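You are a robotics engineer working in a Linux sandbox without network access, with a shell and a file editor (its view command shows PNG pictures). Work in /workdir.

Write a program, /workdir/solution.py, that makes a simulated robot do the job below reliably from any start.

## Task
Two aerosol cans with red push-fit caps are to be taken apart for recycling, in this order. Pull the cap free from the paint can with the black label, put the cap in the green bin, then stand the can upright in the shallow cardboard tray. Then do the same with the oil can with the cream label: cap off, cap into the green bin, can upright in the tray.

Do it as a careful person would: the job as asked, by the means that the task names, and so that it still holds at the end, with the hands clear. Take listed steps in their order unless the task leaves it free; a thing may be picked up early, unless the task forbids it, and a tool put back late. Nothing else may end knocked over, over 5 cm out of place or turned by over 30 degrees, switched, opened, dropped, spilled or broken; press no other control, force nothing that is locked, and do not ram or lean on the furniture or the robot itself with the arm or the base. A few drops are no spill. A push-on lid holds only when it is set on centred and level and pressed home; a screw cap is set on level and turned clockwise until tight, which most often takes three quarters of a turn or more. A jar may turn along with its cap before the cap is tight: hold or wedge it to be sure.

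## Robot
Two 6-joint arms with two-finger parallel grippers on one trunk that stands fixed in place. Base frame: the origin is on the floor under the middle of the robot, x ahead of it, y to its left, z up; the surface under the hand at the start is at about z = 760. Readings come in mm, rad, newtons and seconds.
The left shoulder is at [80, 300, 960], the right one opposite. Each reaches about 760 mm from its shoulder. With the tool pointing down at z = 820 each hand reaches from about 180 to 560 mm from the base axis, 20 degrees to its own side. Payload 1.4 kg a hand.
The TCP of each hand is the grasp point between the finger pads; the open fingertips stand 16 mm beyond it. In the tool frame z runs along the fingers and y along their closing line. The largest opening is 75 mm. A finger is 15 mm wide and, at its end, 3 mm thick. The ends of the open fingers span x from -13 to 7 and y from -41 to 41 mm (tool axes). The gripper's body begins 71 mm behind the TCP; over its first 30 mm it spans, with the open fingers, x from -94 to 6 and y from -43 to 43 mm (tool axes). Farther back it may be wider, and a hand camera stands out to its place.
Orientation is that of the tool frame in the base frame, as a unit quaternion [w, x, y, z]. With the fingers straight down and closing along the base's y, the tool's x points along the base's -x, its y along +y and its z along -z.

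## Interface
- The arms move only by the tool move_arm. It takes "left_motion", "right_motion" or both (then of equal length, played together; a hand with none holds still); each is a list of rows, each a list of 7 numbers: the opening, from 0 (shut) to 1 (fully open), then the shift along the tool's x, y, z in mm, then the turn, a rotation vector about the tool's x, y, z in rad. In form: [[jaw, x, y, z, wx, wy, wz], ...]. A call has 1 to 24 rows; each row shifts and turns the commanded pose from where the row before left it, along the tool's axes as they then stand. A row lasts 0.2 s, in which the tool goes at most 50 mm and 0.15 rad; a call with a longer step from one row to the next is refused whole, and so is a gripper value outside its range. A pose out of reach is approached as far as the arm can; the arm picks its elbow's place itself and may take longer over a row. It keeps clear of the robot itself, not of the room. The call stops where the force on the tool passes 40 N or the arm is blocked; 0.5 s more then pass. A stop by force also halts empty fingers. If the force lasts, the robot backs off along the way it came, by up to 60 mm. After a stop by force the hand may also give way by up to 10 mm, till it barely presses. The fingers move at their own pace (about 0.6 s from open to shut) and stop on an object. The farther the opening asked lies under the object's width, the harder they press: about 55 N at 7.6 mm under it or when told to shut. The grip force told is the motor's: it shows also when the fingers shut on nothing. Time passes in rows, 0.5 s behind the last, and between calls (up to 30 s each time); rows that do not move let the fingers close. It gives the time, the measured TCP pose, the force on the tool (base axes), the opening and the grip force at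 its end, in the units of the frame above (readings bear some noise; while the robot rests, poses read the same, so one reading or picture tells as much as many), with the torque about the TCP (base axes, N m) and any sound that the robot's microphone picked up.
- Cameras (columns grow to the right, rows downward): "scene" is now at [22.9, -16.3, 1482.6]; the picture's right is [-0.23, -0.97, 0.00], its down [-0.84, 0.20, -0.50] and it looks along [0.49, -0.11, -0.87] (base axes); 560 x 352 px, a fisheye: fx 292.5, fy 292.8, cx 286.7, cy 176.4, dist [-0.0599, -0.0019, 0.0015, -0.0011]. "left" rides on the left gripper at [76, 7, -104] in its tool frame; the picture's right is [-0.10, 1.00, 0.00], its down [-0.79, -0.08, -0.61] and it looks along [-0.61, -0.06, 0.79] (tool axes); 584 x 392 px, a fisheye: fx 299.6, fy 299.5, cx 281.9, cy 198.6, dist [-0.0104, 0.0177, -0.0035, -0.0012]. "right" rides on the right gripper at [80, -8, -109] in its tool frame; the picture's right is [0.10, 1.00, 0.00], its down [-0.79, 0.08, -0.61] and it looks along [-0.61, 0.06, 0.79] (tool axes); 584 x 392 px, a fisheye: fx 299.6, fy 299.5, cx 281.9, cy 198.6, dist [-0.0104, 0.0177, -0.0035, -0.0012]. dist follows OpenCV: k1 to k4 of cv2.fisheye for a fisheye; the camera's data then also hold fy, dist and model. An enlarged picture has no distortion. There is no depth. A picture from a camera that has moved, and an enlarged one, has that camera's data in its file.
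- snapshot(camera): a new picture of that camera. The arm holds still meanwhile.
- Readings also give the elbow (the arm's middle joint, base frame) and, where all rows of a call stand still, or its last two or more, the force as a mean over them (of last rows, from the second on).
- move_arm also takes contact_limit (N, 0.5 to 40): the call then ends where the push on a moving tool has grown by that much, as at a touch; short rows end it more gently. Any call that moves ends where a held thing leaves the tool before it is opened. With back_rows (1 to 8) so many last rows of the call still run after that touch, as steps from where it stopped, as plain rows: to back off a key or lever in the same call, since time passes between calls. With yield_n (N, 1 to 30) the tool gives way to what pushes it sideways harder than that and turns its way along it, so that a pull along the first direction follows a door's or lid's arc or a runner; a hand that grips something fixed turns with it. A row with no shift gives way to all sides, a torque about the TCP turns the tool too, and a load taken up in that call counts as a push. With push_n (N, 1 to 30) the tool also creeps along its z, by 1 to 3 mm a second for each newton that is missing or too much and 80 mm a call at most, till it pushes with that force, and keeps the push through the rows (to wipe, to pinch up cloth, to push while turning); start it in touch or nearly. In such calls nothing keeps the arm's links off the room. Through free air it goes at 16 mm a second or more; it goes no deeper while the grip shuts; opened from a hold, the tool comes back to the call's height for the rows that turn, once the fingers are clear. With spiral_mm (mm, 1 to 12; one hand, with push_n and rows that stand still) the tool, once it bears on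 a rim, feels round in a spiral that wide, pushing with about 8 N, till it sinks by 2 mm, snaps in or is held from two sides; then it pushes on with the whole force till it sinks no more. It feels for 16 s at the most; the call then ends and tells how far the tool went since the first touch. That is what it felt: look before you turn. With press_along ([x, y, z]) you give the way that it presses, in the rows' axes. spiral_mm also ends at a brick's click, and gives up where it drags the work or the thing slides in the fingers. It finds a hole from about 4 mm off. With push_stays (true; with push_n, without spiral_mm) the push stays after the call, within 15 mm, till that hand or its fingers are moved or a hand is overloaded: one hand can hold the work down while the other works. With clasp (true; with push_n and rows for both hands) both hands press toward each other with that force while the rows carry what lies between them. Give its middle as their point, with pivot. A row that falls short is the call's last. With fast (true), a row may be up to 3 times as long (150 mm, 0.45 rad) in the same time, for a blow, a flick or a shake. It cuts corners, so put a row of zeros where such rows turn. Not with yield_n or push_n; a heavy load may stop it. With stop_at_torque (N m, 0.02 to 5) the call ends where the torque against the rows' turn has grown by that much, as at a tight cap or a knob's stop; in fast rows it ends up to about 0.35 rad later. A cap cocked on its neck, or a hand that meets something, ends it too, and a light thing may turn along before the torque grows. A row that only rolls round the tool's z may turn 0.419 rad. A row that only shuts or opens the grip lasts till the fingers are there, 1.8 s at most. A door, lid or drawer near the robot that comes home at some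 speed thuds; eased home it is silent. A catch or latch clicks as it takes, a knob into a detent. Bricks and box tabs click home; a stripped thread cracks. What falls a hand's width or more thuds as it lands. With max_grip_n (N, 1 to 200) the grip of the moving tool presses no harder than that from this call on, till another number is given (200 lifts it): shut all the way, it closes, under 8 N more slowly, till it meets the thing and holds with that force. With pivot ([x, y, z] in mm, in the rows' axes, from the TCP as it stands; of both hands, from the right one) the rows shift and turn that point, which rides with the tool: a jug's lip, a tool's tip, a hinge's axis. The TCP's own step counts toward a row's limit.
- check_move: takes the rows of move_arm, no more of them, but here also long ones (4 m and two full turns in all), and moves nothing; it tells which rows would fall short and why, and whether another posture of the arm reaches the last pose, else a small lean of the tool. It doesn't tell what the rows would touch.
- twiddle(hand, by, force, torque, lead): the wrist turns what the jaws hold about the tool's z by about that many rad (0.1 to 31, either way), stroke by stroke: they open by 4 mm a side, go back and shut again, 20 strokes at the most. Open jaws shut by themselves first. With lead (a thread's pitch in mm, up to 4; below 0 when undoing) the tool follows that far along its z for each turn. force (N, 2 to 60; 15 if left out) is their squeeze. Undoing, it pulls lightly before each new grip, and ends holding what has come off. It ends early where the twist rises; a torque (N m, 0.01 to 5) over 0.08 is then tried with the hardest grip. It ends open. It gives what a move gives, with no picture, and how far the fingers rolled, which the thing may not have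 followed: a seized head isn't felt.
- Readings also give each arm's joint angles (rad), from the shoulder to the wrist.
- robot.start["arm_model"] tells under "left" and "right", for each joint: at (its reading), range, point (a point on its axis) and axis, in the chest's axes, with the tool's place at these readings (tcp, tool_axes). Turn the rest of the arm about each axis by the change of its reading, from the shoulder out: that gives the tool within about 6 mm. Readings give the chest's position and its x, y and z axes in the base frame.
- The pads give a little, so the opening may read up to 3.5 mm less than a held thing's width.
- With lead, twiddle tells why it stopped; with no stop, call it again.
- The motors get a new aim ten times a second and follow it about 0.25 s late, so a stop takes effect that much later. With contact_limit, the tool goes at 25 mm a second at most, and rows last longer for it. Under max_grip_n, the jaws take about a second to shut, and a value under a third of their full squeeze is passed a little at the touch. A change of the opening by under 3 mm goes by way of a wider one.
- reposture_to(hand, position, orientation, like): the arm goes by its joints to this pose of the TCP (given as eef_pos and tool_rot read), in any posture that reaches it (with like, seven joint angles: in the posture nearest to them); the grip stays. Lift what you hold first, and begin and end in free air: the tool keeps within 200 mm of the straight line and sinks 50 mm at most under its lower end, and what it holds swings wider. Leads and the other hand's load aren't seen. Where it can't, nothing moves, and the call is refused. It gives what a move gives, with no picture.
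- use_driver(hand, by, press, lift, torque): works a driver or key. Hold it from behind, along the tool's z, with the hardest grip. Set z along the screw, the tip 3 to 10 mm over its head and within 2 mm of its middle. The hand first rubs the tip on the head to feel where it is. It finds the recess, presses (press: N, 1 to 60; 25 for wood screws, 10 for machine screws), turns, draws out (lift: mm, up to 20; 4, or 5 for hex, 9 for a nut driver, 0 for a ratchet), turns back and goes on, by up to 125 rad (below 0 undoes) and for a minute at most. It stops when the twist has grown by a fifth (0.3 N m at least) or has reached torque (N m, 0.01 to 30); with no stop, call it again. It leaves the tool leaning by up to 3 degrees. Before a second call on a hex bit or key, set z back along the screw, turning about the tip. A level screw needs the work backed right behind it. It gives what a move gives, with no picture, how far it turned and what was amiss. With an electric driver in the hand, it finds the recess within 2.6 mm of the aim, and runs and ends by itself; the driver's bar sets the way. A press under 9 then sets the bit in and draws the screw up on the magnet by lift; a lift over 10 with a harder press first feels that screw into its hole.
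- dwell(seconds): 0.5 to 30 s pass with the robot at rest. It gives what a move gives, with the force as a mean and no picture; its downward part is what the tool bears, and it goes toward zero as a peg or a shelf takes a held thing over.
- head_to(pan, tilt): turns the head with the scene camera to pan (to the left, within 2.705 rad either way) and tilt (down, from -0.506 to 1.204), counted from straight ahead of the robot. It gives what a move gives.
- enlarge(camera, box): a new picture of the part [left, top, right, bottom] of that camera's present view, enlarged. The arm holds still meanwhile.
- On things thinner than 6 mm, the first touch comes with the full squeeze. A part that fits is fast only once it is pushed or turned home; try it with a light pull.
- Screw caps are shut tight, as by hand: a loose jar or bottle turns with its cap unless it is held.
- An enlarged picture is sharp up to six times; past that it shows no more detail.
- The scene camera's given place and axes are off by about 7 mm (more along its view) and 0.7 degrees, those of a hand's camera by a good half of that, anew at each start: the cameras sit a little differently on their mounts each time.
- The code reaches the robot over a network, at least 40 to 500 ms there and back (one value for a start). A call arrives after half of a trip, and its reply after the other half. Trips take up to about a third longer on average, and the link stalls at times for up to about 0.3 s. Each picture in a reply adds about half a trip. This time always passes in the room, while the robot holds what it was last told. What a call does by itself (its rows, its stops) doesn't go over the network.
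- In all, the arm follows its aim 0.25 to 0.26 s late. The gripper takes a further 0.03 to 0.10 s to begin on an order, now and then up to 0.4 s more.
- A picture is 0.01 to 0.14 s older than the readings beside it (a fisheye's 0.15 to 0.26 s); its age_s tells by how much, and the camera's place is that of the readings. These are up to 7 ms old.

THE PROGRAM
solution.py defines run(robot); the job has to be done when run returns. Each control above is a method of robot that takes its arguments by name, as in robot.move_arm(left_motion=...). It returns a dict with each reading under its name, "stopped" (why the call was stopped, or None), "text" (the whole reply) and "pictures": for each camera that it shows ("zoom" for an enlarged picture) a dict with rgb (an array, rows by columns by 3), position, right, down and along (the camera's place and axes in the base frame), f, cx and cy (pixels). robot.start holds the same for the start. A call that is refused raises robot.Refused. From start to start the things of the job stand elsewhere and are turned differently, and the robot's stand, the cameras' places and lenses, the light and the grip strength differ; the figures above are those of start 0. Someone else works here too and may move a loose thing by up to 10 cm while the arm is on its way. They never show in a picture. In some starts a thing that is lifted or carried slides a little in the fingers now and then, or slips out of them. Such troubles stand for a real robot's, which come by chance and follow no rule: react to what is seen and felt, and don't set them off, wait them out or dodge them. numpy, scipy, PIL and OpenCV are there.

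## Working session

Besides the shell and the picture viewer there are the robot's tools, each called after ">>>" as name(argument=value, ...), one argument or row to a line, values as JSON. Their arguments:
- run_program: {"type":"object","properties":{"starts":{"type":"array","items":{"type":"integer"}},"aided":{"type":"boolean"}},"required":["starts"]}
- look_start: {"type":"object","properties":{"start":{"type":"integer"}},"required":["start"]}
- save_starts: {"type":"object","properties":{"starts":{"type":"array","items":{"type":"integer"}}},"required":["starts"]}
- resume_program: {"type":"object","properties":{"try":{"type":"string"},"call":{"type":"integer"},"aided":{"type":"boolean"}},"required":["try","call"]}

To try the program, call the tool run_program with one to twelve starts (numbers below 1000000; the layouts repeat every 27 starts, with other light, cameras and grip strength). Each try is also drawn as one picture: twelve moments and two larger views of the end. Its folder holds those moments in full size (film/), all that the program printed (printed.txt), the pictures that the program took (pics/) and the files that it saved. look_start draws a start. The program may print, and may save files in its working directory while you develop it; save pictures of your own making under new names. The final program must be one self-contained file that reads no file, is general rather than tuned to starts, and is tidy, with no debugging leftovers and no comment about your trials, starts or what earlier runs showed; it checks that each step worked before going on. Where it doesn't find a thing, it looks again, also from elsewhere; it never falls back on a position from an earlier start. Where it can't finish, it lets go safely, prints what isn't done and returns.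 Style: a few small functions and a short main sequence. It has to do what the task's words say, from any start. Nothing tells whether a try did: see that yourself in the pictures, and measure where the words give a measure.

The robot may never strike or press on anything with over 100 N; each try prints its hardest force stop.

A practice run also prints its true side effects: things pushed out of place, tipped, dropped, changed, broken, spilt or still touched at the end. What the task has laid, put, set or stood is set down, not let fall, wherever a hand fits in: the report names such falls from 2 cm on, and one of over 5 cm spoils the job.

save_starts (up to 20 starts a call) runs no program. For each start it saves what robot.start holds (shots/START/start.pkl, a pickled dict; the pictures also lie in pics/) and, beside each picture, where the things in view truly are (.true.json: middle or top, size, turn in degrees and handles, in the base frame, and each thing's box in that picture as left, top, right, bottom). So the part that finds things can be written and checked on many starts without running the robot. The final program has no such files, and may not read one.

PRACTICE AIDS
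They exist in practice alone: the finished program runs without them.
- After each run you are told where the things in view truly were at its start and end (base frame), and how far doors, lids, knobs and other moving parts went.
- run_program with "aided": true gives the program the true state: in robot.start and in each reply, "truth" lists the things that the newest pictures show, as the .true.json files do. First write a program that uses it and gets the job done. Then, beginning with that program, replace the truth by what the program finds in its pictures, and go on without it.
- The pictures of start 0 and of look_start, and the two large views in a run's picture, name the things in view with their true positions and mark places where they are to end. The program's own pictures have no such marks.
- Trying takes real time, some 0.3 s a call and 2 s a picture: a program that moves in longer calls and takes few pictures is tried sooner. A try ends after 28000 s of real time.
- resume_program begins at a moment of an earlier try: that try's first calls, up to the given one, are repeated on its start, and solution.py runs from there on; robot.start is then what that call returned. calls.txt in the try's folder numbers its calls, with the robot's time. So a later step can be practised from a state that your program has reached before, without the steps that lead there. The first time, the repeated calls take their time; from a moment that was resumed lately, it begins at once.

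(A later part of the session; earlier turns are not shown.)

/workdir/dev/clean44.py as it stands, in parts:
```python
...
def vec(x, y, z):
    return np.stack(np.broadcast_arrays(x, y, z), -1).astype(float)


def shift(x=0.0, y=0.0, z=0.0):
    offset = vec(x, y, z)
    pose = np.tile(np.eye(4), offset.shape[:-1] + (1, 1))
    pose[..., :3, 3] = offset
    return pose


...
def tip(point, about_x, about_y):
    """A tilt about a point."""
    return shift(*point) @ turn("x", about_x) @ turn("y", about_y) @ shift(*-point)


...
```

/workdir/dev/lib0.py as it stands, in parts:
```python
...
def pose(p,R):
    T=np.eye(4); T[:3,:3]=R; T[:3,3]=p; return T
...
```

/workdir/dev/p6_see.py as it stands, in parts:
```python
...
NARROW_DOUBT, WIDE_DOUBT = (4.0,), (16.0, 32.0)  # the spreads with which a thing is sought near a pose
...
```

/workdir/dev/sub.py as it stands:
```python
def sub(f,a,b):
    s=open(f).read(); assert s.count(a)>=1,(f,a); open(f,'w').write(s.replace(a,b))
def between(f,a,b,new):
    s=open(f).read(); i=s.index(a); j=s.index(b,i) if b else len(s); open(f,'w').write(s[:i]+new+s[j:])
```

```bash
cd /workdir/dev; cat p7_steps.py
```

```text
# ---------------------------------------------------------------- the steps

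def grasp(arm, thing, tool, grip):
    """Comes up to a thing, corrects the aim by the hand's camera and takes hold."""
    arm.travel(tool @ shift(z=-STAND_OFF))
    pose = sight(arm, thing, tool @ inverse(grip), grip, WIDE_DOUBT)
    drift = (pose @ grip - tool)[:2, 3] * (not arm.cell.carriers(thing))
    if norm(drift) > 38 + 4 * arm.cell.setbacks:
        raise Trouble(f"the {thing.name} is not where it seemed to be")
    for _ in range(3):
        arm.settle(pose @ grip @ shift(z=-45), within=(5, 2, 5))
        pose = sight(arm, thing, pose, grip, NARROW_DOUBT)
        if np.all(abs(inverse(arm.tool) @ pose @ grip)[:2, 3] < [10, 5]):
            break
    arm.settle(pose @ grip @ shift(z=-22), within=(5, 1.2, 5))
    arm.settle(pose @ grip)
    if norm((pose @ grip - arm.tool)[:3, 3]) > 13:
        arm.cell.recentre(drift)
        raise Trouble(f"the {arm.hand} hand can't get to the {thing.name}")
    arm.take(thing, grip)


def weigh(cell, arm):
    """Checks that a can which one hand holds by its cap does hang from that."""
    for can, cap in cell.jobs:
        if cell.carriers(can) == [arm] and arm.grip[2, 3] > can.rim and arm.too_light():
            arm.keep_cap(cap)
            raise Trouble(f"the {can.name} has parted from its cap")


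def bin_ease(cell, arm):
    """How well an arm reaches into the bin, from 0 to 1."""
    cap = cell.jobs[0][1]
    return np.clip(plan_bin(cell, arm, replace(cap), shift(z=cap.height / 2) @ aim(0, 0.7))[1] / 0.25, 0, 1)


def tray_ease(cell, arm, can):
    """For each way to grip a bare can, how well an arm then reaches into the tray, from 0 to 1."""
    return np.clip(plan_tray(cell, arm, can, grips(replace(can, kind="bare", pose=np.eye(4))))[1] / 0.6, 0, 1)


def onward_ease(cell, arm, thing):
    """For each way to grip a thing, how well an arm can then do what is to be done with it. A
    fallen can is best gripped so that it can be stood up at once, or else squarely in the middle.
    The flattest grips on a cap are for a can that stands too far out for the others."""
    ways = grips(thing)
    if thing.kind == "cap":
        return np.full(len(ways), bin_ease(cell, arm))
    if not thing.upright():
        return 2 * np.eye(len(ways))[0] + 2 - 2 * abs(ways[:, 2, 2]) - abs(ways[:, 2, 3] / thing.rim - 0.6)
    if thing.kind == "bare":
        return tray_ease(cell, arm, thing)
    meetings = np.array([plan_meeting(cell, arm, thing, way, FOOT_GRIP)[0] for way in ways])
    flatness = np.maximum(ways[:, 2, 2] + 0.34, 0)
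    return bin_ease(cell, arm) + 0.5 * tray_ease(cell, arm, thing).max() + 0.6 * np.maximum(meetings, 1.5) - flatness


def pick_up(cell, thing, arms, give=0):
    """Lifts a thing with the free hand that suits it and its goal best. In a tight spot the hand
    goes closer by other things, by some give. After setbacks the choice of the grip varies, so as
    not to repeat what failed."""
    ways, plans = grips(thing), []
    solids = [replace(solid, radius=solid.radius - give) for solid in cell.solids(thing, cell.tray)]
    for arm in arms:
        tools, eases = reach(arm, thing.pose, ways, solids)
        if not arm.load and eases.max() > 0:
            near = 1 - norm(thing.middle() - MOUNT[arm.hand][:3, 3]) / 1000
            onward = onward_ease(cell, arm, thing)[:, None]
            merits = (eases > 0) * (6 * np.minimum(eases, 0.3) + eases + near + 2 * onward)
            best = best_index(merits * rng.uniform(1, 1 + 0.03 * cell.setbacks, merits.shape))
            plans.append((merits[best], arm, tools[best], ways[best[0]]))
    if not plans and give < 12:
        return pick_up(cell, thing, arms, give + 6)
    if not plans:
        raise Trouble(f"no free hand can grip the {thing.name}")
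    _, arm, tool, grip = max(plans, key=lambda plan: plan[0])
    make_room(cell, arm, tool @ shift(z=[0, -STAND_OFF]))
    grasp(arm, thing, tool, grip)
    arm.glide([shift(z=OVER_TABLE) @ arm.tool], 20.0)
    weigh(cell, arm)
    return arm


def join_hands(cell, carrier, ways, worths=0.0):
    """Brings the carrier's load to the other hand, which grips it in the best of some ways. After
    setbacks the choice varies."""
    taker = cell.other(carrier)
    merits, helds, takens = zip(*[plan_meeting(cell, carrier, carrier.load, carrier.grip, way) for way in ways])
    if max(merits) <= 0:
        raise Trouble(f"the hands can't meet at the {carrier.load.name}")
    luck = rng.uniform(1, 1 + 0.06 * cell.setbacks, len(ways))
    best = np.argmax((np.array(merits) > 0) * (np.array(merits) + worths) * luck)
    park(taker)
    carrier.travel(helds[best])
    grasp(taker, carrier.load, carrier.tool @ inverse(helds[best]) @ takens[best], ways[best])


def pull_cap(cell, can, cap):
    """Pulls the cap along the can's axis, and rocks it more and more till it comes."""
    holder, puller = sorted(cell.arms, key=lambda arm: arm.grip[2, 3])
    neck, start = holder.tool @ inverse(holder.grip) @ shift(z=can.rim), puller.tool
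    apart, pulling = norm((puller.tool - holder.tool)[:3, 3]), braced(puller.hand, start, PULL)
    for step in range(10):
        rock = turn("x", 0.035 * step * (-1) ** step)
        puller.steer([neck @ shift(z=30 + 4 * step) @ rock @ inverse(neck) @ pulling], 15.0)
        if norm((puller.tool - holder.tool)[:3, 3]) > apart + 30:
            puller.keep_cap(cap)
            return puller.glide([neck @ shift(z=85) @ inverse(neck) @ start])
    raise Trouble(f"the {can.name}'s cap does not come off")


def hand_over(cell, giver):
    """The other hand takes a bare can by its top, and the giver lets go of its foot."""
    can, taker = giver.load, cell.other(giver)
    if not taker.load:
        join_hands(cell, giver, grips(can), tray_ease(cell, taker, can))
    level = giver.tool
    taker.glide([taker.tool])
    giver.steer([level])
    giver.let_go()
    giver.glide([giver.tool @ shift(z=-40), level @ shift(z=-STAND_OFF)])
    return taker


def set_down(arm, goal):
    """Lowers the load toward a tool pose till something bears it, and lets go."""
    heights = [np.inf, arm.tool[2, 3] - goal[2, 3]]
    for _ in range(20):
        arm.nudge(shift(z=heights[-1] - np.clip(heights[-1] - 15, 7, 30)) @ goal)
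        heights.append(arm.tool[2, 3] - goal[2, 3])
        pressing = arm.tool[2, 3] - arm.command[2, 3]
        if pressing > (3 if heights[-3] - heights[-1] < 5 else 17) or heights[-1] < -30:
            break
    if not -30 < heights[-1] < 38:
        raise Trouble(f"the {arm.load.name} did not come to rest where it should")
    arm.steer([shift(z=-3) @ arm.tool])
    arm.let_go()


def stand(arm, goal):
    """Stands the load down from above a tool pose. The open hand rises off it before it draws
    back, so that no finger drags it along."""
    set_down(arm, goal)
    arm.glide([shift(z=OVER_TABLE) @ arm.tool], 20.0)
    arm.glide([arm.tool @ shift(z=-STAND_OFF / 2)])


def make_room(cell, arm, tools):
    """Gets the other arm out of the way of these tool poses."""
    other, balls = cell.other(arm), arm_balls(arm.hand, posture_of(arm.hand, tools))
    if other.load:
        busy = Balls(balls.centres.reshape(-1, 3), np.tile(balls.radii, len(tools)))
        other.travel(plan_aside(cell, other, [busy], other.tool))
    else:
        park(other)


def put_aside(cell, arm, taker):
    """Sets the arm's load down on the table, where the taker can reach it."""
    thing, goal = arm.load, plan_relay(cell, arm, taker)
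    make_room(cell, arm, shift(z=[0, OVER_TABLE]) @ goal)
    arm.travel(shift(z=OVER_TABLE) @ goal)
    stand(arm, goal)
    if thing.kind == "cap":
        thing.pose = standing(*thing.pose[:2, 3])


def empty_hands(cell, upright=True):
    """Sets whatever the hands hold on the table. A can that is held by its foot has to change
    hands if it is to stand upright."""
    for arm in cell.arms:
        if arm.load and not (upright and arm.holds_foot()) and len(cell.carriers(arm.load)) < 2:
            put_aside(cell, arm, cell.other(arm) if arm.load.kind == "cap" else arm)
    for arm in cell.arms:
        if arm.holds_foot():
            put_aside(cell, hand_over(cell, arm), cell.other(arm))


def relay(cell, arm, taker):
    """Passes the arm's load to the taker by way of the table."""
    thing = arm.load
    put_aside(cell, arm, taker)
    empty_hands(cell)
    pick_up(cell, thing, [taker])


def put_in_bin(cell, arm, goal):
    """Sets the held cap on the bin's floor and checks that it is there. If it has caught between
    the open fingers, they grip it again."""
    cap, grip = arm.load, arm.grip
    make_room(cell, arm, shift(z=[0, OVER_BIN, OVER_BIN + 50]) @ goal)
    arm.travel(shift(z=OVER_BIN) @ goal)
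    goal = sight_bin(cell, arm) @ goal
    arm.settle(shift(z=OVER_BIN) @ goal, within=(6, 3, 6))
    set_down(arm, goal)
    arm.nudge(shift(z=OVER_BIN) @ goal)
    picture = arm.look()
    if cap_between_fingers(arm, picture):
        arm.take(cap, grip)
    else:
        cap.pose, cap.done = sight_cap(cell, picture, cap), True


def uncap(cell, can, cap):
    """Takes the cap off, after passing the can on if only the other hand reaches the bin."""
    arm = (cell.carriers(can) or [pick_up(cell, can, cell.arms)])[0]
    other = cell.other(arm)
    if not other.load and not arm.holds_foot():
        if arm.grip[2, 3] < can.rim:
            return relay(cell, arm, arm)
        if bin_ease(cell, arm) < 0.3 and bin_ease(cell, other) > 0.5:
            return relay(cell, arm, other)
    if not other.load:
        join_hands(cell, arm, grips(can) if arm.holds_foot() else [FOOT_GRIP])
    return pull_cap(cell, can, cap)


def bin_cap(cell, cap):
    """Takes a cap that is off to the bin, or to the hand that reaches the bin."""
    if not cell.carriers(cap):
        if not any(bin_ease(cell, arm) > 0.3 for arm in cell.arms if not arm.load):
            empty_hands(cell)
        pick_up(cell, cap, cell.arms)
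    arm, = cell.carriers(cap)
    goal, easy = plan_bin(cell, arm, cap, arm.grip)
    if easy > 0:
        put_in_bin(cell, arm, goal)
    else:
        relay(cell, arm, cell.other(arm))


def stand_in_tray(cell, can):
    """Takes a bare can to the tray, or to the hand that reaches the tray."""
    arms = cell.carriers(can) or [pick_up(cell, can, cell.arms)]
    arm = min(arms, key=lambda each: each.grip[2, 3])
    if arm.holds_foot():
        arm = hand_over(cell, arm)
    park(cell.other(arm))
    (goal,), (easy,) = plan_tray(cell, arm, can, arm.grip[None])
    if easy < 0.25 * tray_ease(cell, cell.other(arm), can).max():
        relay(cell, arm, cell.other(arm))
    elif easy > 0:
        arm.travel(shift(z=OVER_TRAY) @ goal)
        planned, seen = cell.tray.pose, find_box(cell, look_round(cell), cell.tray, anywhere=False)
        drift = (cell.tray.pose - planned)[:3, 3]
        if not seen or norm(drift) > 20:
            raise Trouble("the tray is not where it was")
        stand(arm, shift(*drift / 2) @ goal)
        can.done = True
    else:
        relay(cell, arm, arm)


def recycle(cell, can, cap):
    """Takes one can through its steps, from wherever it has got to."""
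    for _ in range(12):
        if can.kind == "bare" and not cap.done:
            bin_cap(cell, cap)
        elif not can.upright():
            arm = (cell.carriers(can) or [pick_up(cell, can, cell.arms)])[0]
            put_aside(cell, arm, arm)
        elif can.kind == "capped":
            uncap(cell, can, cap)
        elif not can.done:
            stand_in_tray(cell, can)


def withdraw(cell, arm):
    """Draws a hand up or back, whichever way is clearest; an empty one opens first."""
    if arm.jaw < 1 and not arm.load:
        arm.let_go()
    ups, backs, leans = grid([0, 50, 110], [0, 50, 100], [0, -0.2, -0.4])
    shares = np.linspace(0.25, 1, 4)[:, None]
    tools = shift(z=shares * ups) @ arm.tool @ shift(z=-shares * backs) @ turn("y", shares ** 2 * leans)
    postures, other, load = posture_of(arm.hand, tools), cell.other(arm).solids(), arm.load_points()
    gaps = clearance(arm.hand, postures, [*cell.solids(cell.bin, cell.tray), *other], load)
    gaps[-1] = clearance(arm.hand, postures[-1], [*cell.solids(), *other], load)
    strain = -np.minimum(slack(postures).min(0), 0)
    merits = np.minimum(gaps, 40).mean(0) - (ups + backs) / 50 + 30 * leans - 300 * strain
    arm.glide(tools[:, merits.argmax()])


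def take_stock(cell):
    """Draws the hands back, unless both hold the same can, and looks at the scene anew."""
    cell.call("dwell", seconds=1.0)
    for arm in cell.arms:
        if not arm.load or len(cell.carriers(arm.load)) < 2:
            withdraw(cell, arm)
            weigh(cell, arm)
    survey(cell)


def give_up(cell):
    """Puts down what the hands hold and tells what is not done."""
    for upright in (True, True, False, False):
        try:
            empty_hands(cell, upright)
        except Trouble as trouble:
            print(trouble)
    undone = [f"the {thing.name} is not in the {box.name}" for job in cell.jobs
              for thing, box in zip(job, (cell.tray, cell.bin)) if not thing.done]
    print("Not done:", ", ".join(undone) or "the cans could not be checked in the tray")


def run(robot):
    cell = Cell(robot)
    for _ in range(12):
        try:
            take_stock(cell)
            if not cell.unfinished():
                return print("Both caps are in the bin and both cans stand in the tray.")
            recycle(cell, *cell.unfinished()[0])
        except Trouble as trouble:
            print(trouble)
            cell.setbacks += 1
    return give_up(cell)
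```

```bash
cd /workdir/dev; cat p5_robot.py
```

```text
# ---------------------------------------------------------------- the robot

class Arm:
    """One arm: its readings, its commanded pose, and its load with the tool's pose on it."""

    def __init__(self, cell, hand):
        self.cell, self.hand = cell, hand
        self.jaw, self.load, self.grip = 1.0, None, None
        self.lens_shift, self.lens_score = np.zeros(3), 0.0
        self.read(cell.robot.start)
        self.command = self.tool

    def read(self, reply):
        axes = Rotation.from_quat(np.roll(reply[f"{self.hand}_tool_rot"], -1)).as_matrix()
        self.tool = make_pose(np.array(reply[f"{self.hand}_eef_pos"]), axes)
        self.opening = reply[f"{self.hand}_opening"]
        if self.load:
            self.load.pose = self.tool @ inverse(self.grip)

    def load_points(self):
        return carry(inverse(self.grip), self.load.hull()) if self.load else None

    def solids(self):
        return [arm_balls(self.hand, posture_of(self.hand, self.tool))] + ([self.load.solid()] if self.load else [])

    def holds_foot(self):
        return self.grip is FOOT_GRIP

    def weight(self):
        return CAN_WEIGHT if self.load and self.load.kind != "cap" else 0.0

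    def too_light(self):
        """Whether the hand droops clearly less under its command than a can would make it."""
        axis = pivots(self.hand, posture_of(self.hand, self.tool))[0][:3, 1]
        commands = np.array([self.command, braced(self.hand, self.tool, CAN_WEIGHT)])
        droop, due = Rotation.from_matrix((self.tool @ inverse(commands))[:, :3, :3]).as_rotvec() @ axis
        return droop < min(0.4 * due, due - 0.04)

    def keep_cap(self, cap):
        """Notes that of the can that it held by the cap the hand now has the cap alone."""
        can = self.load
        self.load, self.grip = cap, shift(z=cap.height - can.height) @ self.grip
        can.lose_cap(cap)

    def send(self, steps):
        """Runs steps of the commanded pose as the rows of one call."""
        rows = np.c_[np.full(len(steps), self.jaw), steps[:, :3, 3], Rotation.from_matrix(steps[:, :3, :3]).as_rotvec()]
        for step in steps:
            self.command = self.command @ step
        reply = self.cell.call("move_arm", **{f"{self.hand}_motion": rows.tolist()})
        if reply["stopped"] or "out of reach" in reply["text"]:
            self.command = braced(self.hand, self.tool, self.weight() / 2)
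        if reply["stopped"]:
            raise Trouble(f"the {self.hand} arm stopped: {reply['stopped']}")

    def steer(self, commands, pace=30.0):
        """Takes the commanded pose through poses, starting and ending gently; pace is mm a row."""
        poses = np.array([self.command, *commands])
        turns = Rotation.from_matrix(poses[:, :3, :3])
        angles = (turns[:-1].inv() * turns[1:]).magnitude()
        rows = np.maximum(norm(np.diff(poses[:, :3, 3], axis=0)), 330 * angles) / pace
        marks = np.r_[0, np.cumsum(rows + 1e-6)]
        calls = int(marks[-1] / 14) + 1
        share = np.r_[np.linspace(0, 1, int(1.5 * marks[-1] / calls) + 3), 1, 1]
        for call in range(calls):
            at = np.minimum((call + share * share * (3 - 2 * share)) / calls, 1) * marks[-1]
            positions = np.stack([np.interp(at, marks, poses[:, i, 3]) for i in range(3)], -1)
            path = make_pose(positions, Slerp(marks, turns)(at).as_matrix())
            self.send(inverse(path[:-1]) @ path[1:])

    def glide(self, tools, pace=30.0):
        """Takes the tool through poses, allowing for the weight of its load."""
        self.steer(braced(self.hand, np.array(tools), self.weight()), pace)

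    def travel(self, goal):
        """Takes the tool to a pose by a clear way."""
        if not self.load and norm((self.command - self.tool)[:3, 3]) > 14:
            self.command = self.tool  # an empty hand is where it is commanded to be
        self.glide(plan_route(self.cell, self, goal)[1:], 34.0 if self.load else 46.0)

    def nudge(self, goal):
        """Takes the tool straight to a pose, with the command as far off it as it now has to be."""
        self.steer([make_pose(goal[:3, 3] + self.command[:3, 3] - self.tool[:3, 3],
                              self.command[:3, :3] @ self.tool[:3, :3].T @ goal[:3, :3])], 15.0)

    def settle(self, goal, within=(3, 1.2, 3)):
        """Nudges the tool till it is at a pose, within so much along its axes."""
        for _ in range(4):
            self.nudge(goal)
            if np.all(abs(inverse(goal) @ self.tool)[:3, 3] < within):
                return
            if not self.load and norm((self.command - self.tool)[:3, 3]) > 23:
                self.command = self.tool
                raise Trouble(f"the {self.hand} hand is held up by something")

    def take(self, thing, grip):
        """Shuts the fingers on a thing and checks the grip by its width."""
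        self.jaw = 0.0
        self.send(shift(z=[0]))
        if self.opening < (42 if thing.kind == "cap" else 62):
            self.let_go()
            raise Trouble(f"the {self.hand} hand missed the {thing.name}")
        self.load, self.grip = thing, grip
        thing.pose = self.tool @ inverse(grip)

    def let_go(self):
        self.jaw, self.load, self.grip = 1.0, None, None
        self.send(shift(z=[0]))

    def look(self):
        """A picture of the hand's camera, placed by the fingers in it, with the hand left out."""
        picture = self.cell.snapshot(self.hand)
        if self.jaw == 1 and self.lens_score < 0.7:
            score, _, numbers = fit(picture, "dark", finger_outline, lambda x, y, z: self.tool @ shift(-x, -y, -z),
                                    scatter(0, [3.5, 2.5, 4], 600), 1.5)
            if score > max(self.lens_score, 0.4):
                self.lens_shift, self.lens_score = numbers, score
        picture["position"] = picture["position"] + self.tool[:3, :3] @ self.lens_shift
        finger = np.vstack([FINGER_EDGE, [[7, 26, -64], [7, 0, -64]]]) + [0, self.opening / 2, 0]
        for side in (1, -1):
            hide(picture, carry(self.tool, finger * [1, side, 1]))
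        hide(picture, carry(self.tool, vec(*grid([7, -60], np.linspace(-62, 62, 7), [-57, -100]))))
        return picture


class Cell:
    """The robot and all that it knows of its surroundings."""

    def __init__(self, robot):
        self.robot = robot
        self.arms = [Arm(self, hand) for hand in SIDE]
        self.bin = Box("green bin", (235, 150, 125), front=65, floor=4, green=True)
        self.tray = Box("tray", (385, 385, 72), front=72, floor=7, green=False)
        self.jobs = [(Thing("paint can", "capped", 147, 199, True), Thing("paint can's cap", "cap", 46, 51, True)),
                     (Thing("oil can", "capped", 130, 176, False), Thing("oil can's cap", "cap", 41, 46, True))]
        self.table, self.scene_shift, self.setbacks = None, np.zeros(3), 0

    def call(self, control, **arguments):
        """Uses a control that gives readings, and notices a load that is gone."""
        try:
            reply = getattr(self.robot, control)(**arguments)
        except self.robot.Refused as refusal:
            raise Trouble(f"{control} was refused: {refusal}") from refusal
        for arm in self.arms:
            arm.read(reply)
        for arm in self.arms:
            if arm.load and arm.opening < 35:
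                thing, arm.load, arm.grip, arm.command = arm.load, None, None, arm.tool
                raise Trouble(f"the {thing.name} slipped out of the {arm.hand} hand")
        return reply

    def snapshot(self, camera, box=None):
        """A new picture, or an enlarged part of one."""
        reply = self.robot.enlarge(camera=camera, box=box) if box else self.robot.snapshot(camera=camera)
        picture = dict(reply["pictures"]["zoom" if box else camera])
        picture.setdefault("fy", picture["f"])
        picture["position"] = np.array(picture["position"]) + (self.scene_shift if camera == "scene" else 0)
        picture["hidden"] = np.zeros(picture["rgb"].shape[:2], np.float32)
        return picture

    def recentre(self, offset):
        """Moves the scene camera, and all that it has found, to agree with a hand's camera."""
        self.scene_shift[:2] += offset
        for thing in (self.bin, self.tray, *self.loose_things()):
            thing.pose = shift(*offset) @ thing.pose

    def other(self, arm):
        return self.arms[arm is self.arms[0]]

    def carriers(self, thing):
        return [arm for arm in self.arms if arm.load is thing]

    def loose_things(self):
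        """The cans, and the caps that are off, unless a hand holds them."""
        things = [can for can, _ in self.jobs] + [cap for can, cap in self.jobs if can.kind == "bare"]
        return [thing for thing in things if not self.carriers(thing)]

    def at_home(self, thing):
        """Whether a cap is in the bin, or a bare can upright in the tray."""
        if thing.kind == "cap":
            return self.bin.depth(thing.middle()) > 0
        return thing.kind == "bare" and thing.upright() and self.tray.depth(thing.middle()) > 0

    def unfinished(self):
        return [(can, cap) for can, cap in self.jobs if not (can.done and cap.done)]

    def solids(self, *but):
        """What stands on the table, but for some things and the insides of some boxes. While
        any of it is unseen, that is all of the room there."""
        things = [thing for thing in self.loose_things() if thing not in but]
        if any(thing.pose is None for thing in (self.bin, self.tray, *things)):
            return [Solid(shift(z=TABLE), (2000, 2000), 0, 200)]
        return [*self.bin.solids(hollow=self.bin in but), *self.tray.solids(hollow=self.tray in but),
                *[thing.solid() for thing in things]]

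    def table_depth(self, points):
        """How far inside the table's edge points lie."""
        return -(points[..., :2] @ self.table[:, :2].T + self.table[:, 2]).max(-1)
```

```bash
cd /workdir/dev; cat p6_see.py; grep -n "def tip" -A8 p1_head.py
```

```text
# ---------------------------------------------------------------- looking

PARKED = np.array([1.55, 200, 270, 2.3, 0, 0])
SPREAD = np.array([1.85, 400, 250, 2.4, 0, 0])
REACHING = np.array([0.0, 380, 270, 2.1, 0, 0])
VIEWS = [(PARKED, 0.0), (SPREAD, 0.6), (SPREAD, -0.6), (REACHING, 0.7), (REACHING, -0.7)]  # the arms, the head's pan
SEEN = {"capped": 0.42, "bare": 0.33, "cap": 0.45}  # the least scores of a fit
NARROW_DOUBT, WIDE_DOUBT = (4.0,), (16.0, 32.0)  # the spreads with which a thing is sought near a pose


def find_table(cell, picture):
    """Finds the table's edge, once."""
    brown = patches(picture, "brown", 5000)
    if cell.table is None and brown:
        cell.table = ConvexHull(on_level(picture, brown[0], TABLE)[:, :2]).equations
    return cell.table is not None


def box_seeds(cell, picture, box):
    """Sets of places and yaws at which to seek a box: round the green patches, or all over the table."""
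    if box.green:
        points = [on_level(picture, patch, TABLE + 70) for patch in patches(picture, "green", 300)[:2]]
        points, depth, period, doubt, count = np.vstack([np.zeros((0, 3)), *points]), 0, 2 * np.pi, 0.2, 500
    else:
        points = vec(*grid(np.arange(0, 1200, 6), np.arange(-900, 900, 6)), TABLE)
        depth, period, doubt, count = 120, np.pi / 2, 0.06, 3000
    points = points[cell.table_depth(points) > depth]
    return [np.c_[points[rng.integers(len(points), size=count), :2], rng.normal(yaw, doubt, count)]
            for yaw in np.arange(8) * period / 8 if len(points)]


def fit_box(picture, box, seeds, blur):
    """Fits a box, which may seem higher or lower than it stands; returns score and pose."""
    def place(x, y, yaw, z):
        return shift(z=z) @ standing(x, y, yaw)

    seeds = np.c_[seeds, rng.normal(0, 2 if box.green else 12, len(seeds))]
    score, _, numbers = fit(picture, "green" if box.green else "dark", box.outline, place, seeds, blur)
    return score, standing(*numbers[:3])


def find_box(cell, picture, box, anywhere):
    """Finds a box at or near its last place, or else anywhere. What was put into it goes along."""
    if box is cell.tray and cell.bin.pose is not None:
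        picture = without(picture, cell.bin.solids(hollow=False))
    score, least = 0, 0.55 if box.green else 0.27
    if box.pose is not None:
        last = [*box.pose[:2, 3], np.arctan2(box.pose[1, 0], box.pose[0, 0])]
        same = fit_box(picture, box, scatter(last, [12, 12, 0.04]), 2.5)
        moved = fit_box(picture, box, scatter(last, [60, 60, 0.15], 6000), 3)
        score, pose = moved if moved[0] > max(same[0], least) + 0.06 else same
    if score < least and anywhere:
        fits = [fit_box(picture, box, seeds, 4) for seeds in box_seeds(cell, picture, box)]
        score, pose = best_fit([(0, None), *fits])
    if score >= least:
        for thing in cell.loose_things():
            if thing.done and box.depth(thing.middle()) > 0:
                thing.pose = shift(*(pose - box.pose)[:3, 3]) @ thing.pose
        box.pose = pose
    return score >= least


def label_fits(picture, thing, pose):
    """Whether the thing is red where it should be: one can is so under its rim, one at its foot."""
    eye = carry(inverse(pose), picture["position"][None])[0]
    angle, level = grid(np.arctan2(eye[1], eye[0]) + np.linspace(-0.8, 0.8, 7), [-4, 0, 4])
    points = carry(pose @ shift(z=[thing.rim - 12, 10]), vec(RADIUS * np.cos(angle), RADIUS * np.sin(angle), level))
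    high, low = sample(tint(picture, "red"), project(picture, points)).mean(1) > 0.4
    return high == thing.banded and not (high and low and thing.kind != "cap")


def refit(picture, thing, pose, height, doubts):
    """Fits a thing near a pose, letting it lean about a point of its axis; returns score and pose."""
    def place(x, y, z, about_x, about_y):
        return pose @ shift(x, y, z) @ tip(vec(0, 0, height), about_x, about_y)

    lean = 0.008 * min(doubts)
    return best_fit([fit(picture, "red", thing.outline, place,
                         scatter(0, [doubt, doubt, 0.75 * doubt, lean, lean], 4000), blur + doubt / 8)
                     for doubt in doubts for blur in (1, 2.5)])[:2]


def past_walls(cell, picture, spot):
    """A picture without the boxes' walls that stand between its camera and a spot on the table."""
    ends = np.array([picture["position"], vec(*spot[:2], TABLE)])
    walls = [wall for box in (cell.bin, cell.tray) if box.pose is not None for wall in box.solids(hollow=True)]
    between = [wall for wall in walls if carry(inverse(wall.pose), ends)[:, np.argmin(wall.half)].prod() < 0]
    return without(picture, between)


def confirmed(cell, picture, thing, pose):
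    """Whether a thing shows at a pose also in an enlarged picture, and no other thing is there."""
    middle = carry(pose, vec([0], 0, thing.height / 2))
    others = [other for other in cell.loose_things() if other.done and other is not thing]
    if any(norm(other.middle() - middle[0]) < 50 for other in others):
        return False
    corner = np.clip(project(picture, middle)[0] - 70, 0, np.array(picture["hidden"].shape[::-1]) - 140).astype(int)
    close = past_walls(cell, scene_picture(cell, [*corner.tolist(), *(corner + 140).tolist()]), middle[0])
    score, seen = refit(close, thing, pose, thing.height / 2, NARROW_DOUBT)
    return score > SEEN[thing.kind] and label_fits(close, thing, seen)


def find_thing(cell, picture, thing, anywhere):
    """Finds a thing as it last stood; with anywhere, also standing or lying at any red patch."""
    searches = []
    if thing.pose is not None:
        searches.append((standing, scatter(thing.pose[:2, 3], [40, 40] if anywhere else [10, 10], 600)))
    for patch in patches(picture, "red") if anywhere else []:
        red_at = 25 if thing.kind == "cap" else thing.rim if thing.banded or thing.kind == "capped" else 15
        upright, flat = on_level(picture, patch, TABLE + red_at), on_level(picture, patch, TABLE + RADIUS)
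        if len(upright) and cell.table_depth(upright.mean(0)) > -40:
            searches.append((standing, scatter(upright.mean(0)[:2], [30, 30], 600)))
        if len(flat) and cell.table_depth(flat.mean(0)) > -40 and thing.pose is not None:
            searches.append((thing.lying, scatter([*flat.mean(0)[:2], 0], [thing.rim / 3, thing.rim / 3, 3], 4000)))
    fits = [fit(past_walls(cell, picture, seeds.mean(0)), "red", thing.outline, place, seeds, 2.5)
            for place, seeds in searches]
    for score, pose, _ in sorted(fits, key=lambda found: -found[0])[:4]:
        if score > (0.7 if anywhere else 0.4) * SEEN[thing.kind] and confirmed(cell, picture, thing, pose):
            thing.pose = pose
            thing.done = cell.at_home(thing)
            hide(picture, carry(pose, thing.hull()))
            return True
    return False


def scene_picture(cell, box=None):
    """A picture of the scene camera, with the arms and their loads left out."""
    picture = cell.snapshot("scene", box)
    for arm in cell.arms:
        posture = posture_of(arm.hand, arm.tool)
        balls, shoulder = arm_balls(arm.hand, posture), pivots(arm.hand, posture)[2]
        centres = np.vstack([balls.centres, carry(shoulder, vec(0, 0, np.linspace(0, UPPER_ARM, 6)))])
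        for centre, radius in zip(centres, np.r_[balls.radii + 8, [54] * 6]):
            hide(picture, centre + radius * aim(*grid(np.arange(12) * np.pi / 6, np.linspace(-1.3, 1.3, 6)))[:, :3, 2])
        if arm.load:
            hide(picture, carry(arm.load.pose, arm.load.hull()), rim=6)
    return picture


def look_round(cell, pan=0.0):
    """Turns the head toward the table and takes a picture."""
    cell.call("head_to", pan=pan, tilt=0.9)
    cell.call("dwell", seconds=0.5)
    return scene_picture(cell)


def park(arm, posture=PARKED):
    """Takes a hand out of the way, to a posture that is given for the left arm. With a load it
    goes only as far toward there as is safe for that."""
    goal = tool_at(arm.hand, posture * [SIDE[arm.hand], 1, 1, 1, 1, 1])
    if arm.load:
        goal = plan_aside(arm.cell, arm, arm.cell.other(arm).solids(), goal)
    if norm(goal[:3, 3] - arm.tool[:3, 3]) > 30:
        arm.travel(goal)


def find_all(cell, picture, missing):
    """Seeks the missing boxes and things in a picture, and strikes out those that it finds."""
    clear_view = not any(arm.load for arm in cell.arms)
    for box in (cell.bin, cell.tray):
        if box in missing and find_box(cell, picture, box, anywhere=clear_view):
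            missing.remove(box)
    for anywhere in (False, True):
        for thing in cell.loose_things():
            if thing not in missing:
                hide(picture, carry(thing.pose, thing.hull()))
            elif find_thing(cell, picture, thing, anywhere):
                missing.remove(thing)


def survey(cell):
    """Finds the boxes and the loose things, from as many views as it takes. An arm may hide
    what has been seen before and is not to be picked up next."""
    boxes = [cell.bin, cell.tray]
    missing = boxes + [thing for thing in cell.loose_things() if not (thing.kind == "cap" and thing.done)]
    for posture, pan in VIEWS:
        for arm in cell.arms:
            if not arm.load or (posture is not PARKED and arm.load is not cell.other(arm).load):
                park(arm, posture)
        picture = look_round(cell, pan)
        if find_table(cell, picture):
            find_all(cell, picture, missing)
        due = (cell.unfinished() or [cell.loose_things()])[0]
        needed = [thing for thing in missing if thing.pose is None or thing in due]
        if not needed and not any(box in missing for box in boxes):
            return
    for can, cap in cell.jobs:
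        if can in needed and can.kind == "capped" and can.pose is not None:
            can.lose_cap(cap)  # it may have come off in a fall
    if needed:
        raise Trouble("can't find the " + " or the ".join(thing.name for thing in needed))


def sight(arm, thing, pose, grip, doubt):
    """The pose of a thing that should be within doubt of a pose, as the hand's camera sees it."""
    picture, least = arm.look(), SEEN[thing.kind] * (0.82 if arm.cell.carriers(thing) else 1)
    for spread in (doubt, WIDE_DOUBT):
        score, seen = refit(picture, thing, pose, grip[2, 3], spread)
        if score >= least:
            return seen
    raise Trouble(f"the {thing.name} is not where it was")


def sight_bin(cell, arm):
    """Places the bin as a hand over it sees it; returns the move from where it seemed to be."""
    def place(end, x, y, z, yaw, about_x, about_y):
        return tip(arm.tool[:3, 3], about_x, about_y) @ shift(x, y, z) @ cell.bin.pose @ turn("z", end + yaw)

    picture, seeds = arm.look(), scatter(0, [12, 12, 6, 0.04, 0.03, 0.03], 4000)
    hide(picture, carry(arm.load.pose, arm.load.hull()), rim=6)
    fits = [fit(picture, "green", cell.bin.outline, partial(place, end), seeds, 6) for end in (0, np.pi)]
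    score, _, numbers = best_fit(fits)
    if score < 0.45 or norm(numbers[:2]) > 38 + 4 * cell.setbacks:
        raise Trouble("the bin is not where it was")
    seen = shift(*numbers[:3]) @ cell.bin.pose @ turn("z", numbers[3])
    moved = seen @ inverse(cell.bin.pose)
    cell.recentre(numbers[:2])
    cell.bin.pose = shift(z=-numbers[2]) @ seen
    return moved


def cap_between_fingers(arm, picture):
    points = carry(arm.tool, vec(0, [[-18], [0], [18]], [-14, -4]))
    return (sample(tint(picture, "red"), project(picture, points)) > 0.5).mean() > 0.4


def sight_cap(cell, picture, cap):
    """Finds a cap in the bin as the red there that no other cap accounts for."""
    points = on_level(picture, (tint(picture, "red") > 0.5) & (picture["hidden"] == 0), TABLE + 35)
    points = points[cell.bin.depth(points) > 0]
    for _, each in cell.jobs:
        points = points[norm(points - each.middle()) > 45] if each.done else points
    if len(points) < 300:
        raise Trouble(f"the {cap.name} does not show in the bin")
    return standing(*np.median(points, 0)[:2])
58:def tip(point, about_x, about_y):
59-    """A tilt about a point."""
60-    return shift(*point) @ turn("x", about_x) @ turn("y", about_y) @ shift(*-point)
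61-
62-
63-def aim(heading, pitch):
64-    """A tool that points toward a heading and down by a pitch, its jaws level."""
65-    return turn("z", heading) @ turn("y", np.pi / 2 + pitch)
66-
```

```bash
cd /workdir/dev; cat > /tmp/e.py <<'EOF'
from sub import *
sub("p6_see.py", '''    """Fits a thing near a pose, letting it lean about a point of its axis; returns score and pose."""
    def place(x, y, z, about_x, about_y):
        return pose @ shift(x, y, z) @ tip(vec(0, 0, height), about_x, about_y)
''', '''    """Fits a thing near a pose, letting it lean a little about a point of its axis; returns score and pose."""
    def place(x, y, z, *leans):
        return pose @ shift(x, y, z) @ tip(vec(0, 0, height), *MOST_LEAN * np.tanh(np.array(leans) / MOST_LEAN))
''')
sub("p6_see.py", '''NARROW_DOUBT, WIDE_DOUBT = (4.0,), (16.0, 32.0)  # the spreads with which a thing is sought near a pose
''', '''NARROW_DOUBT, WIDE_DOUBT = (4.0,), (16.0, 32.0)  # the spreads with which a thing is sought near a pose
MOST_LEAN = 0.28  # how far a thing may seem to lean from that pose
''')
EOF
PYTHONPATH=. python /tmp/e.py; grep -n "def fit" -A32 p2_vision.py; cat p4_plan.py | sed -n 1,130p
```

```text
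109:def fit(picture, colour, outline, place, seeds, blur):
110-    """Searches for the numbers from which place makes the pose whose outline fits best. The best
111-    seeds climb on their own, from coarse to fine. Returns a score, the pose and the numbers."""
112-    maps, in_view = edge_maps(picture, colour), 1 - picture["hidden"]
113-    mean, spread, size = seeds.mean(0), seeds.std(0), seeds.shape[1]
114-
115-    def traced(rows):
116-        return trace(picture, outline(picture["position"], place(*rows.reshape(-1, size).T)))
117-
118-    guesses = seeds[:, None]
119-    for stage in np.linspace(0, 1, 10):
120-        sigma, count = blur * (0.6 / blur) ** stage, int(64 / 16 ** stage)
121-        blurred = np.split(cv2.GaussianBlur(maps, (0, 0), sigma) * (np.hypot(sigma, 1.3) / 1.43).item(), [2], -1)
122-        scores = agreement(blurred, in_view, *traced(guesses)).reshape(guesses.shape[:2])
123-        merits = scores - PRIOR * (((guesses - mean) / spread) ** 2).sum(-1)
124-        best = np.argsort(-merits.max(1))[:count]
125-        rows, scores = guesses[best, merits[best].argmax(1)], scores[best, merits[best].argmax(1)]
126-        # The next steps are shaped so that each moves the outline by about the blur.
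127-        probes = rows[:, None] + np.eye(size + 1, size, -1) * spread / 100
128-        pixels, normals = (part.reshape(count, size + 1, -1, 2) for part in traced(probes)[:2])
129-        slopes = ((pixels[:, 1:] - pixels[:, :1]) * normals[:, :1]).sum(-1) * 100 / sigma
130-        shape = np.linalg.cholesky(inverse(slopes @ slopes.swapaxes(1, 2) * size / slopes.shape[2] + 4 * np.eye(size)))
131-        lengths = np.linspace(0, 1.5, int(200 / count ** 0.6))[:, None]
132-        steps = lengths * rng.normal(size=(count, len(lengths), size))
133-        guesses = rows[:, None] + steps @ shape.swapaxes(1, 2) * spread
134-    pixels, _, weights = traced(rows[0])
135-    weights, seen = abs(weights).sum(-1), sample(in_view, pixels)
136-    score = (scores[0] - NEUTRAL * (weights * (1 - seen)).mean()) / max((weights * seen).mean(), 0.4 * weights.mean())
137-    return score, place(*rows[:1].T)[0], rows[0]
138-
139-
140-def best_fit(fits):
141-    return max(fits, key=lambda found: found[0])


# ---------------------------------------------------------------- planning

HEADINGS = turn("z", np.radians(np.arange(0, 360, 8)))
STAND_OFF = 105.0  # how far from its grip a hand begins to come up to a thing
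FOOT_GRIP = shift(x=4, z=29) @ aim(0, 0)
OVER_BIN, OVER_TRAY, OVER_TABLE = 145.0, 100.0, 50.0


def grip_at(height, pitch, roll=0.0):
    """A tool pose in a thing's frame, at a height on its axis; pitch is in degrees."""
    return shift(z=height) @ aim(0, np.radians(pitch)) @ turn("z", roll) @ shift(z=4)


def grips(thing):
    """Ways to grip a thing, the best first: tool poses in its frame, for a heading of zero."""
    if thing.kind == "cap":
        return grip_at(thing.height / 2, np.arange(-180, 180, 15))
    if not thing.upright():
        across = grip_at(*grid(thing.rim * np.array([0.6, 0.4, 0.8, 0.25]), np.arange(-45, 46, 9), [0, np.pi]))
        across = across @ shift(z=-7)
        palm_gaps = thing.solid().gap(carry(thing.pose @ across, PALM[:, :3])) - PALM[:, 3]
        return np.array([grip_at(thing.rim - 32, 15), *across[palm_gaps.min(-1) > 0]])
    if thing.kind == "bare":
        return grip_at(min(thing.rim - 20, 118), [35, 45, 25, 15])
    return grip_at(thing.height - 21, [40, 50, 30, 60, 20, 10, 0])


def reach(arm, poses, ways, solids, rise=OVER_TABLE):
    """Tool poses for each pose of a thing, way to grip it and heading, and the ease of each."""
    tools = poses[..., None, None, :, :] @ HEADINGS @ ways[:, None]
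    moves = [(0, STAND_OFF / 2), (0, STAND_OFF), (rise / 2, 0), (rise, 0)]
    liking = 1 - 0.1 * np.arange(len(ways)) / len(ways)
    level = np.maximum(1 - 2 * abs(tools[..., 2, 1]), 0)  # of slanting jaws, one would scrape the table
    return tools, ease(arm.hand, tools, moves, solids, hopeless=0) * liking[:, None] * level


def plan_stand(arm, points, ways, solids, rise):
    """For each point and way to grip, the best tool pose that stands a thing there, and its ease."""
    room = (np.min([solid.gap(points) for solid in solids], 0) - RADIUS - 8) / 50
    tools, eases = reach(arm, shift(*points.T), ways, solids, rise)
    tools = np.take_along_axis(tools, eases.argmax(2)[..., None, None, None], 2)[:, :, 0]
    return tools, np.minimum(eases.max(2), room[:, None])


def plan_tray(cell, arm, can, ways):
    """For each way to grip a can, the best tool pose that stands it in the tray, and its ease."""
    x, y = grid(*[np.linspace(-140, 140, 15)] * 2)
    points = carry(cell.tray.pose, vec(x, y, cell.tray.floor))
    points = points[norm(points - MOUNT[arm.hand][:3, 3]) < 820]
    if not len(points):
        return ways, np.zeros(len(ways))
    tools, eases = plan_stand(arm, points, ways, cell.solids(can, cell.tray), OVER_TRAY)
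    away = norm(points - MOUNT[cell.other(arm).hand][:3, 3])
    best = (np.minimum(eases, 0.8) + (eases > 0.4) * away[:, None] / 1500).argmax(0)
    return tools[best, range(len(ways))], eases[best, range(len(ways))]


def plan_relay(cell, arm, taker):
    """A tool pose that stands the arm's load on the table where the taker can pick it up. A cap
    may be set down on its edge, for the hand to clear the table. A can that can't be stood up as
    it is gripped is laid down so that it can be gripped better."""
    thing, solids, way = arm.load, cell.solids(arm.load), arm.grip
    if thing.kind == "cap":
        way = aim(0, np.clip(np.arctan2(-way[2, 2], way[0, 2]), 0.8, 1.2))
        way = shift(z=-carry(way, arm.load_points())[:, 2].min()) @ way
    x, y = grid(np.arange(200, 760, 25), np.arange(-500, 501, 25))
    points = vec(x, y, TABLE)
    points = points[(cell.table_depth(points) > 70) & (cell.bin.depth(points) < 0) & (cell.tray.depth(points) < 0)]
    points = points[np.min([solid.gap(points) for solid in solids], 0) > RADIUS + 10]
    tools, eases = plan_stand(arm, points, way[None], solids, OVER_TABLE)
    points, tools, eases = points[eases[:, 0] > 0], tools[eases > 0], eases[eases > 0]
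    if arm.holds_foot() or (not len(points) and thing.kind != "cap" and not thing.upright()):
        return plan_lay(cell, arm)
    if not len(points):
        raise Trouble(f"no free place on the table for the {thing.name}")
    picks = plan_stand(taker, points, grips(replace(thing, pose=np.eye(4))), solids, OVER_TABLE)[1].max(1)
    both = np.minimum(eases, picks)
    stretch = np.max([norm(points - mount[:3, 3]) for mount in MOUNT.values()], 0)
    merits = np.minimum(both, 0.7) + (both > 0) - (stretch + norm(points - arm.tool[:3, 3]) / 2) / 1000
    return tools[merits.argmax()]


def plan_lay(cell, arm):
    """A tool pose that lays the arm's can down where a hand can grip it in the best way."""
    can, solids, moves = arm.load, cell.solids(arm.load), [(0, STAND_OFF), (OVER_TABLE, 0)]
    poses = can.lying(*grid(np.arange(220, 640, 30), np.arange(-510, 511, 30), np.arange(24) * np.pi / 12))
    lays = ease(arm.hand, poses @ arm.grip, moves, solids, arm.load_points(), hopeless=0)
    lays = np.minimum(lays, (cell.table_depth(carry(poses, can.hull())).min(-1) - 30) / 80)
    poses, lays = poses[lays > 0], lays[lays > 0]
    if not len(poses):
        raise Trouble(f"no free place on the table for the {can.name}")
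    both = np.minimum(lays, np.max([ease(hand, poses @ grips(can)[0], moves, solids, hopeless=0) for hand in SIDE], 0))
    merits = np.minimum(both, 0.7) + (both > 0) - norm(poses[:, :3, 3] - can.pose[:3, 3]) / 2000
    return poses[merits.argmax()] @ arm.grip


def plan_bin(cell, arm, cap, grip, give=0):
    """A tool pose that puts a cap so gripped on the bin's floor, and its ease. The first cap goes
    toward one end, to leave room for the second, which may have to push it aside by some give."""
    binned = [each for _, each in cell.jobs if each.done]
    solids = cell.solids(cap, cell.bin, *binned) + [replace(each.solid(), radius=RADIUS - give) for each in binned]
    load, moves = carry(inverse(grip), cap.hull()), [(OVER_BIN * share, 0) for share in (0.3, 0.6, 1)]

    def place(x, y, lean_x, lean_y, heading):
        tools = cell.bin.pose @ shift(x, y) @ turn("x", lean_x) @ turn("y", lean_y) @ aim(heading, np.pi / 2)
        return shift(z=cell.bin.pose[2, 3] + cell.bin.floor - carry(tools, load)[..., 2].min(-1)) @ tools

    def easy(tools):
        inside = cell.bin.depth(carry(tools, load)).min(-1)
        return np.minimum(ease(arm.hand, tools, moves, solids, load, tight=2, ample=18), inside / 18)

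    def merit(guesses, _stage):
        tools = place(*guesses.T)
        value, slant = easy(tools), np.maximum(abs(tools[:, 2, 1]) - 0.45, 0)  # slanting jaws may catch the cap
        return value + (value > 0) * (1 - 1.5 * slant + (not binned) * np.minimum(abs(guesses[:, 0]), 55) / 120)

    seeds = np.random.default_rng(0).uniform([-65, -30, -0.5, -0.6, 1.3], [65, 30, 0.5, 0.6, 1.85], (6000, 5))
    seeds[::2, 4] *= -1
    tool = place(*search(merit, seeds, [12, 8, 0.12, 0.12, 0.08], rounds=7)[1][:, None])
    if binned and easy(tool)[0] < 0.1 and give < 20:
        return plan_bin(cell, arm, cap, grip, give + 10)
    return tool[0], easy(tool)[0]


def peril(cell, points):
    """How bad it would be to lose a thing at these points: high up, off the table or over the bin."""
    return (np.maximum(points[..., 2] - TABLE, 0) / 600 + np.clip((90 - cell.table_depth(points)) / 200, 0, 1)
            + 0.2 * np.clip(cell.bin.depth(points) / 70 + 1, 0, 1))
```

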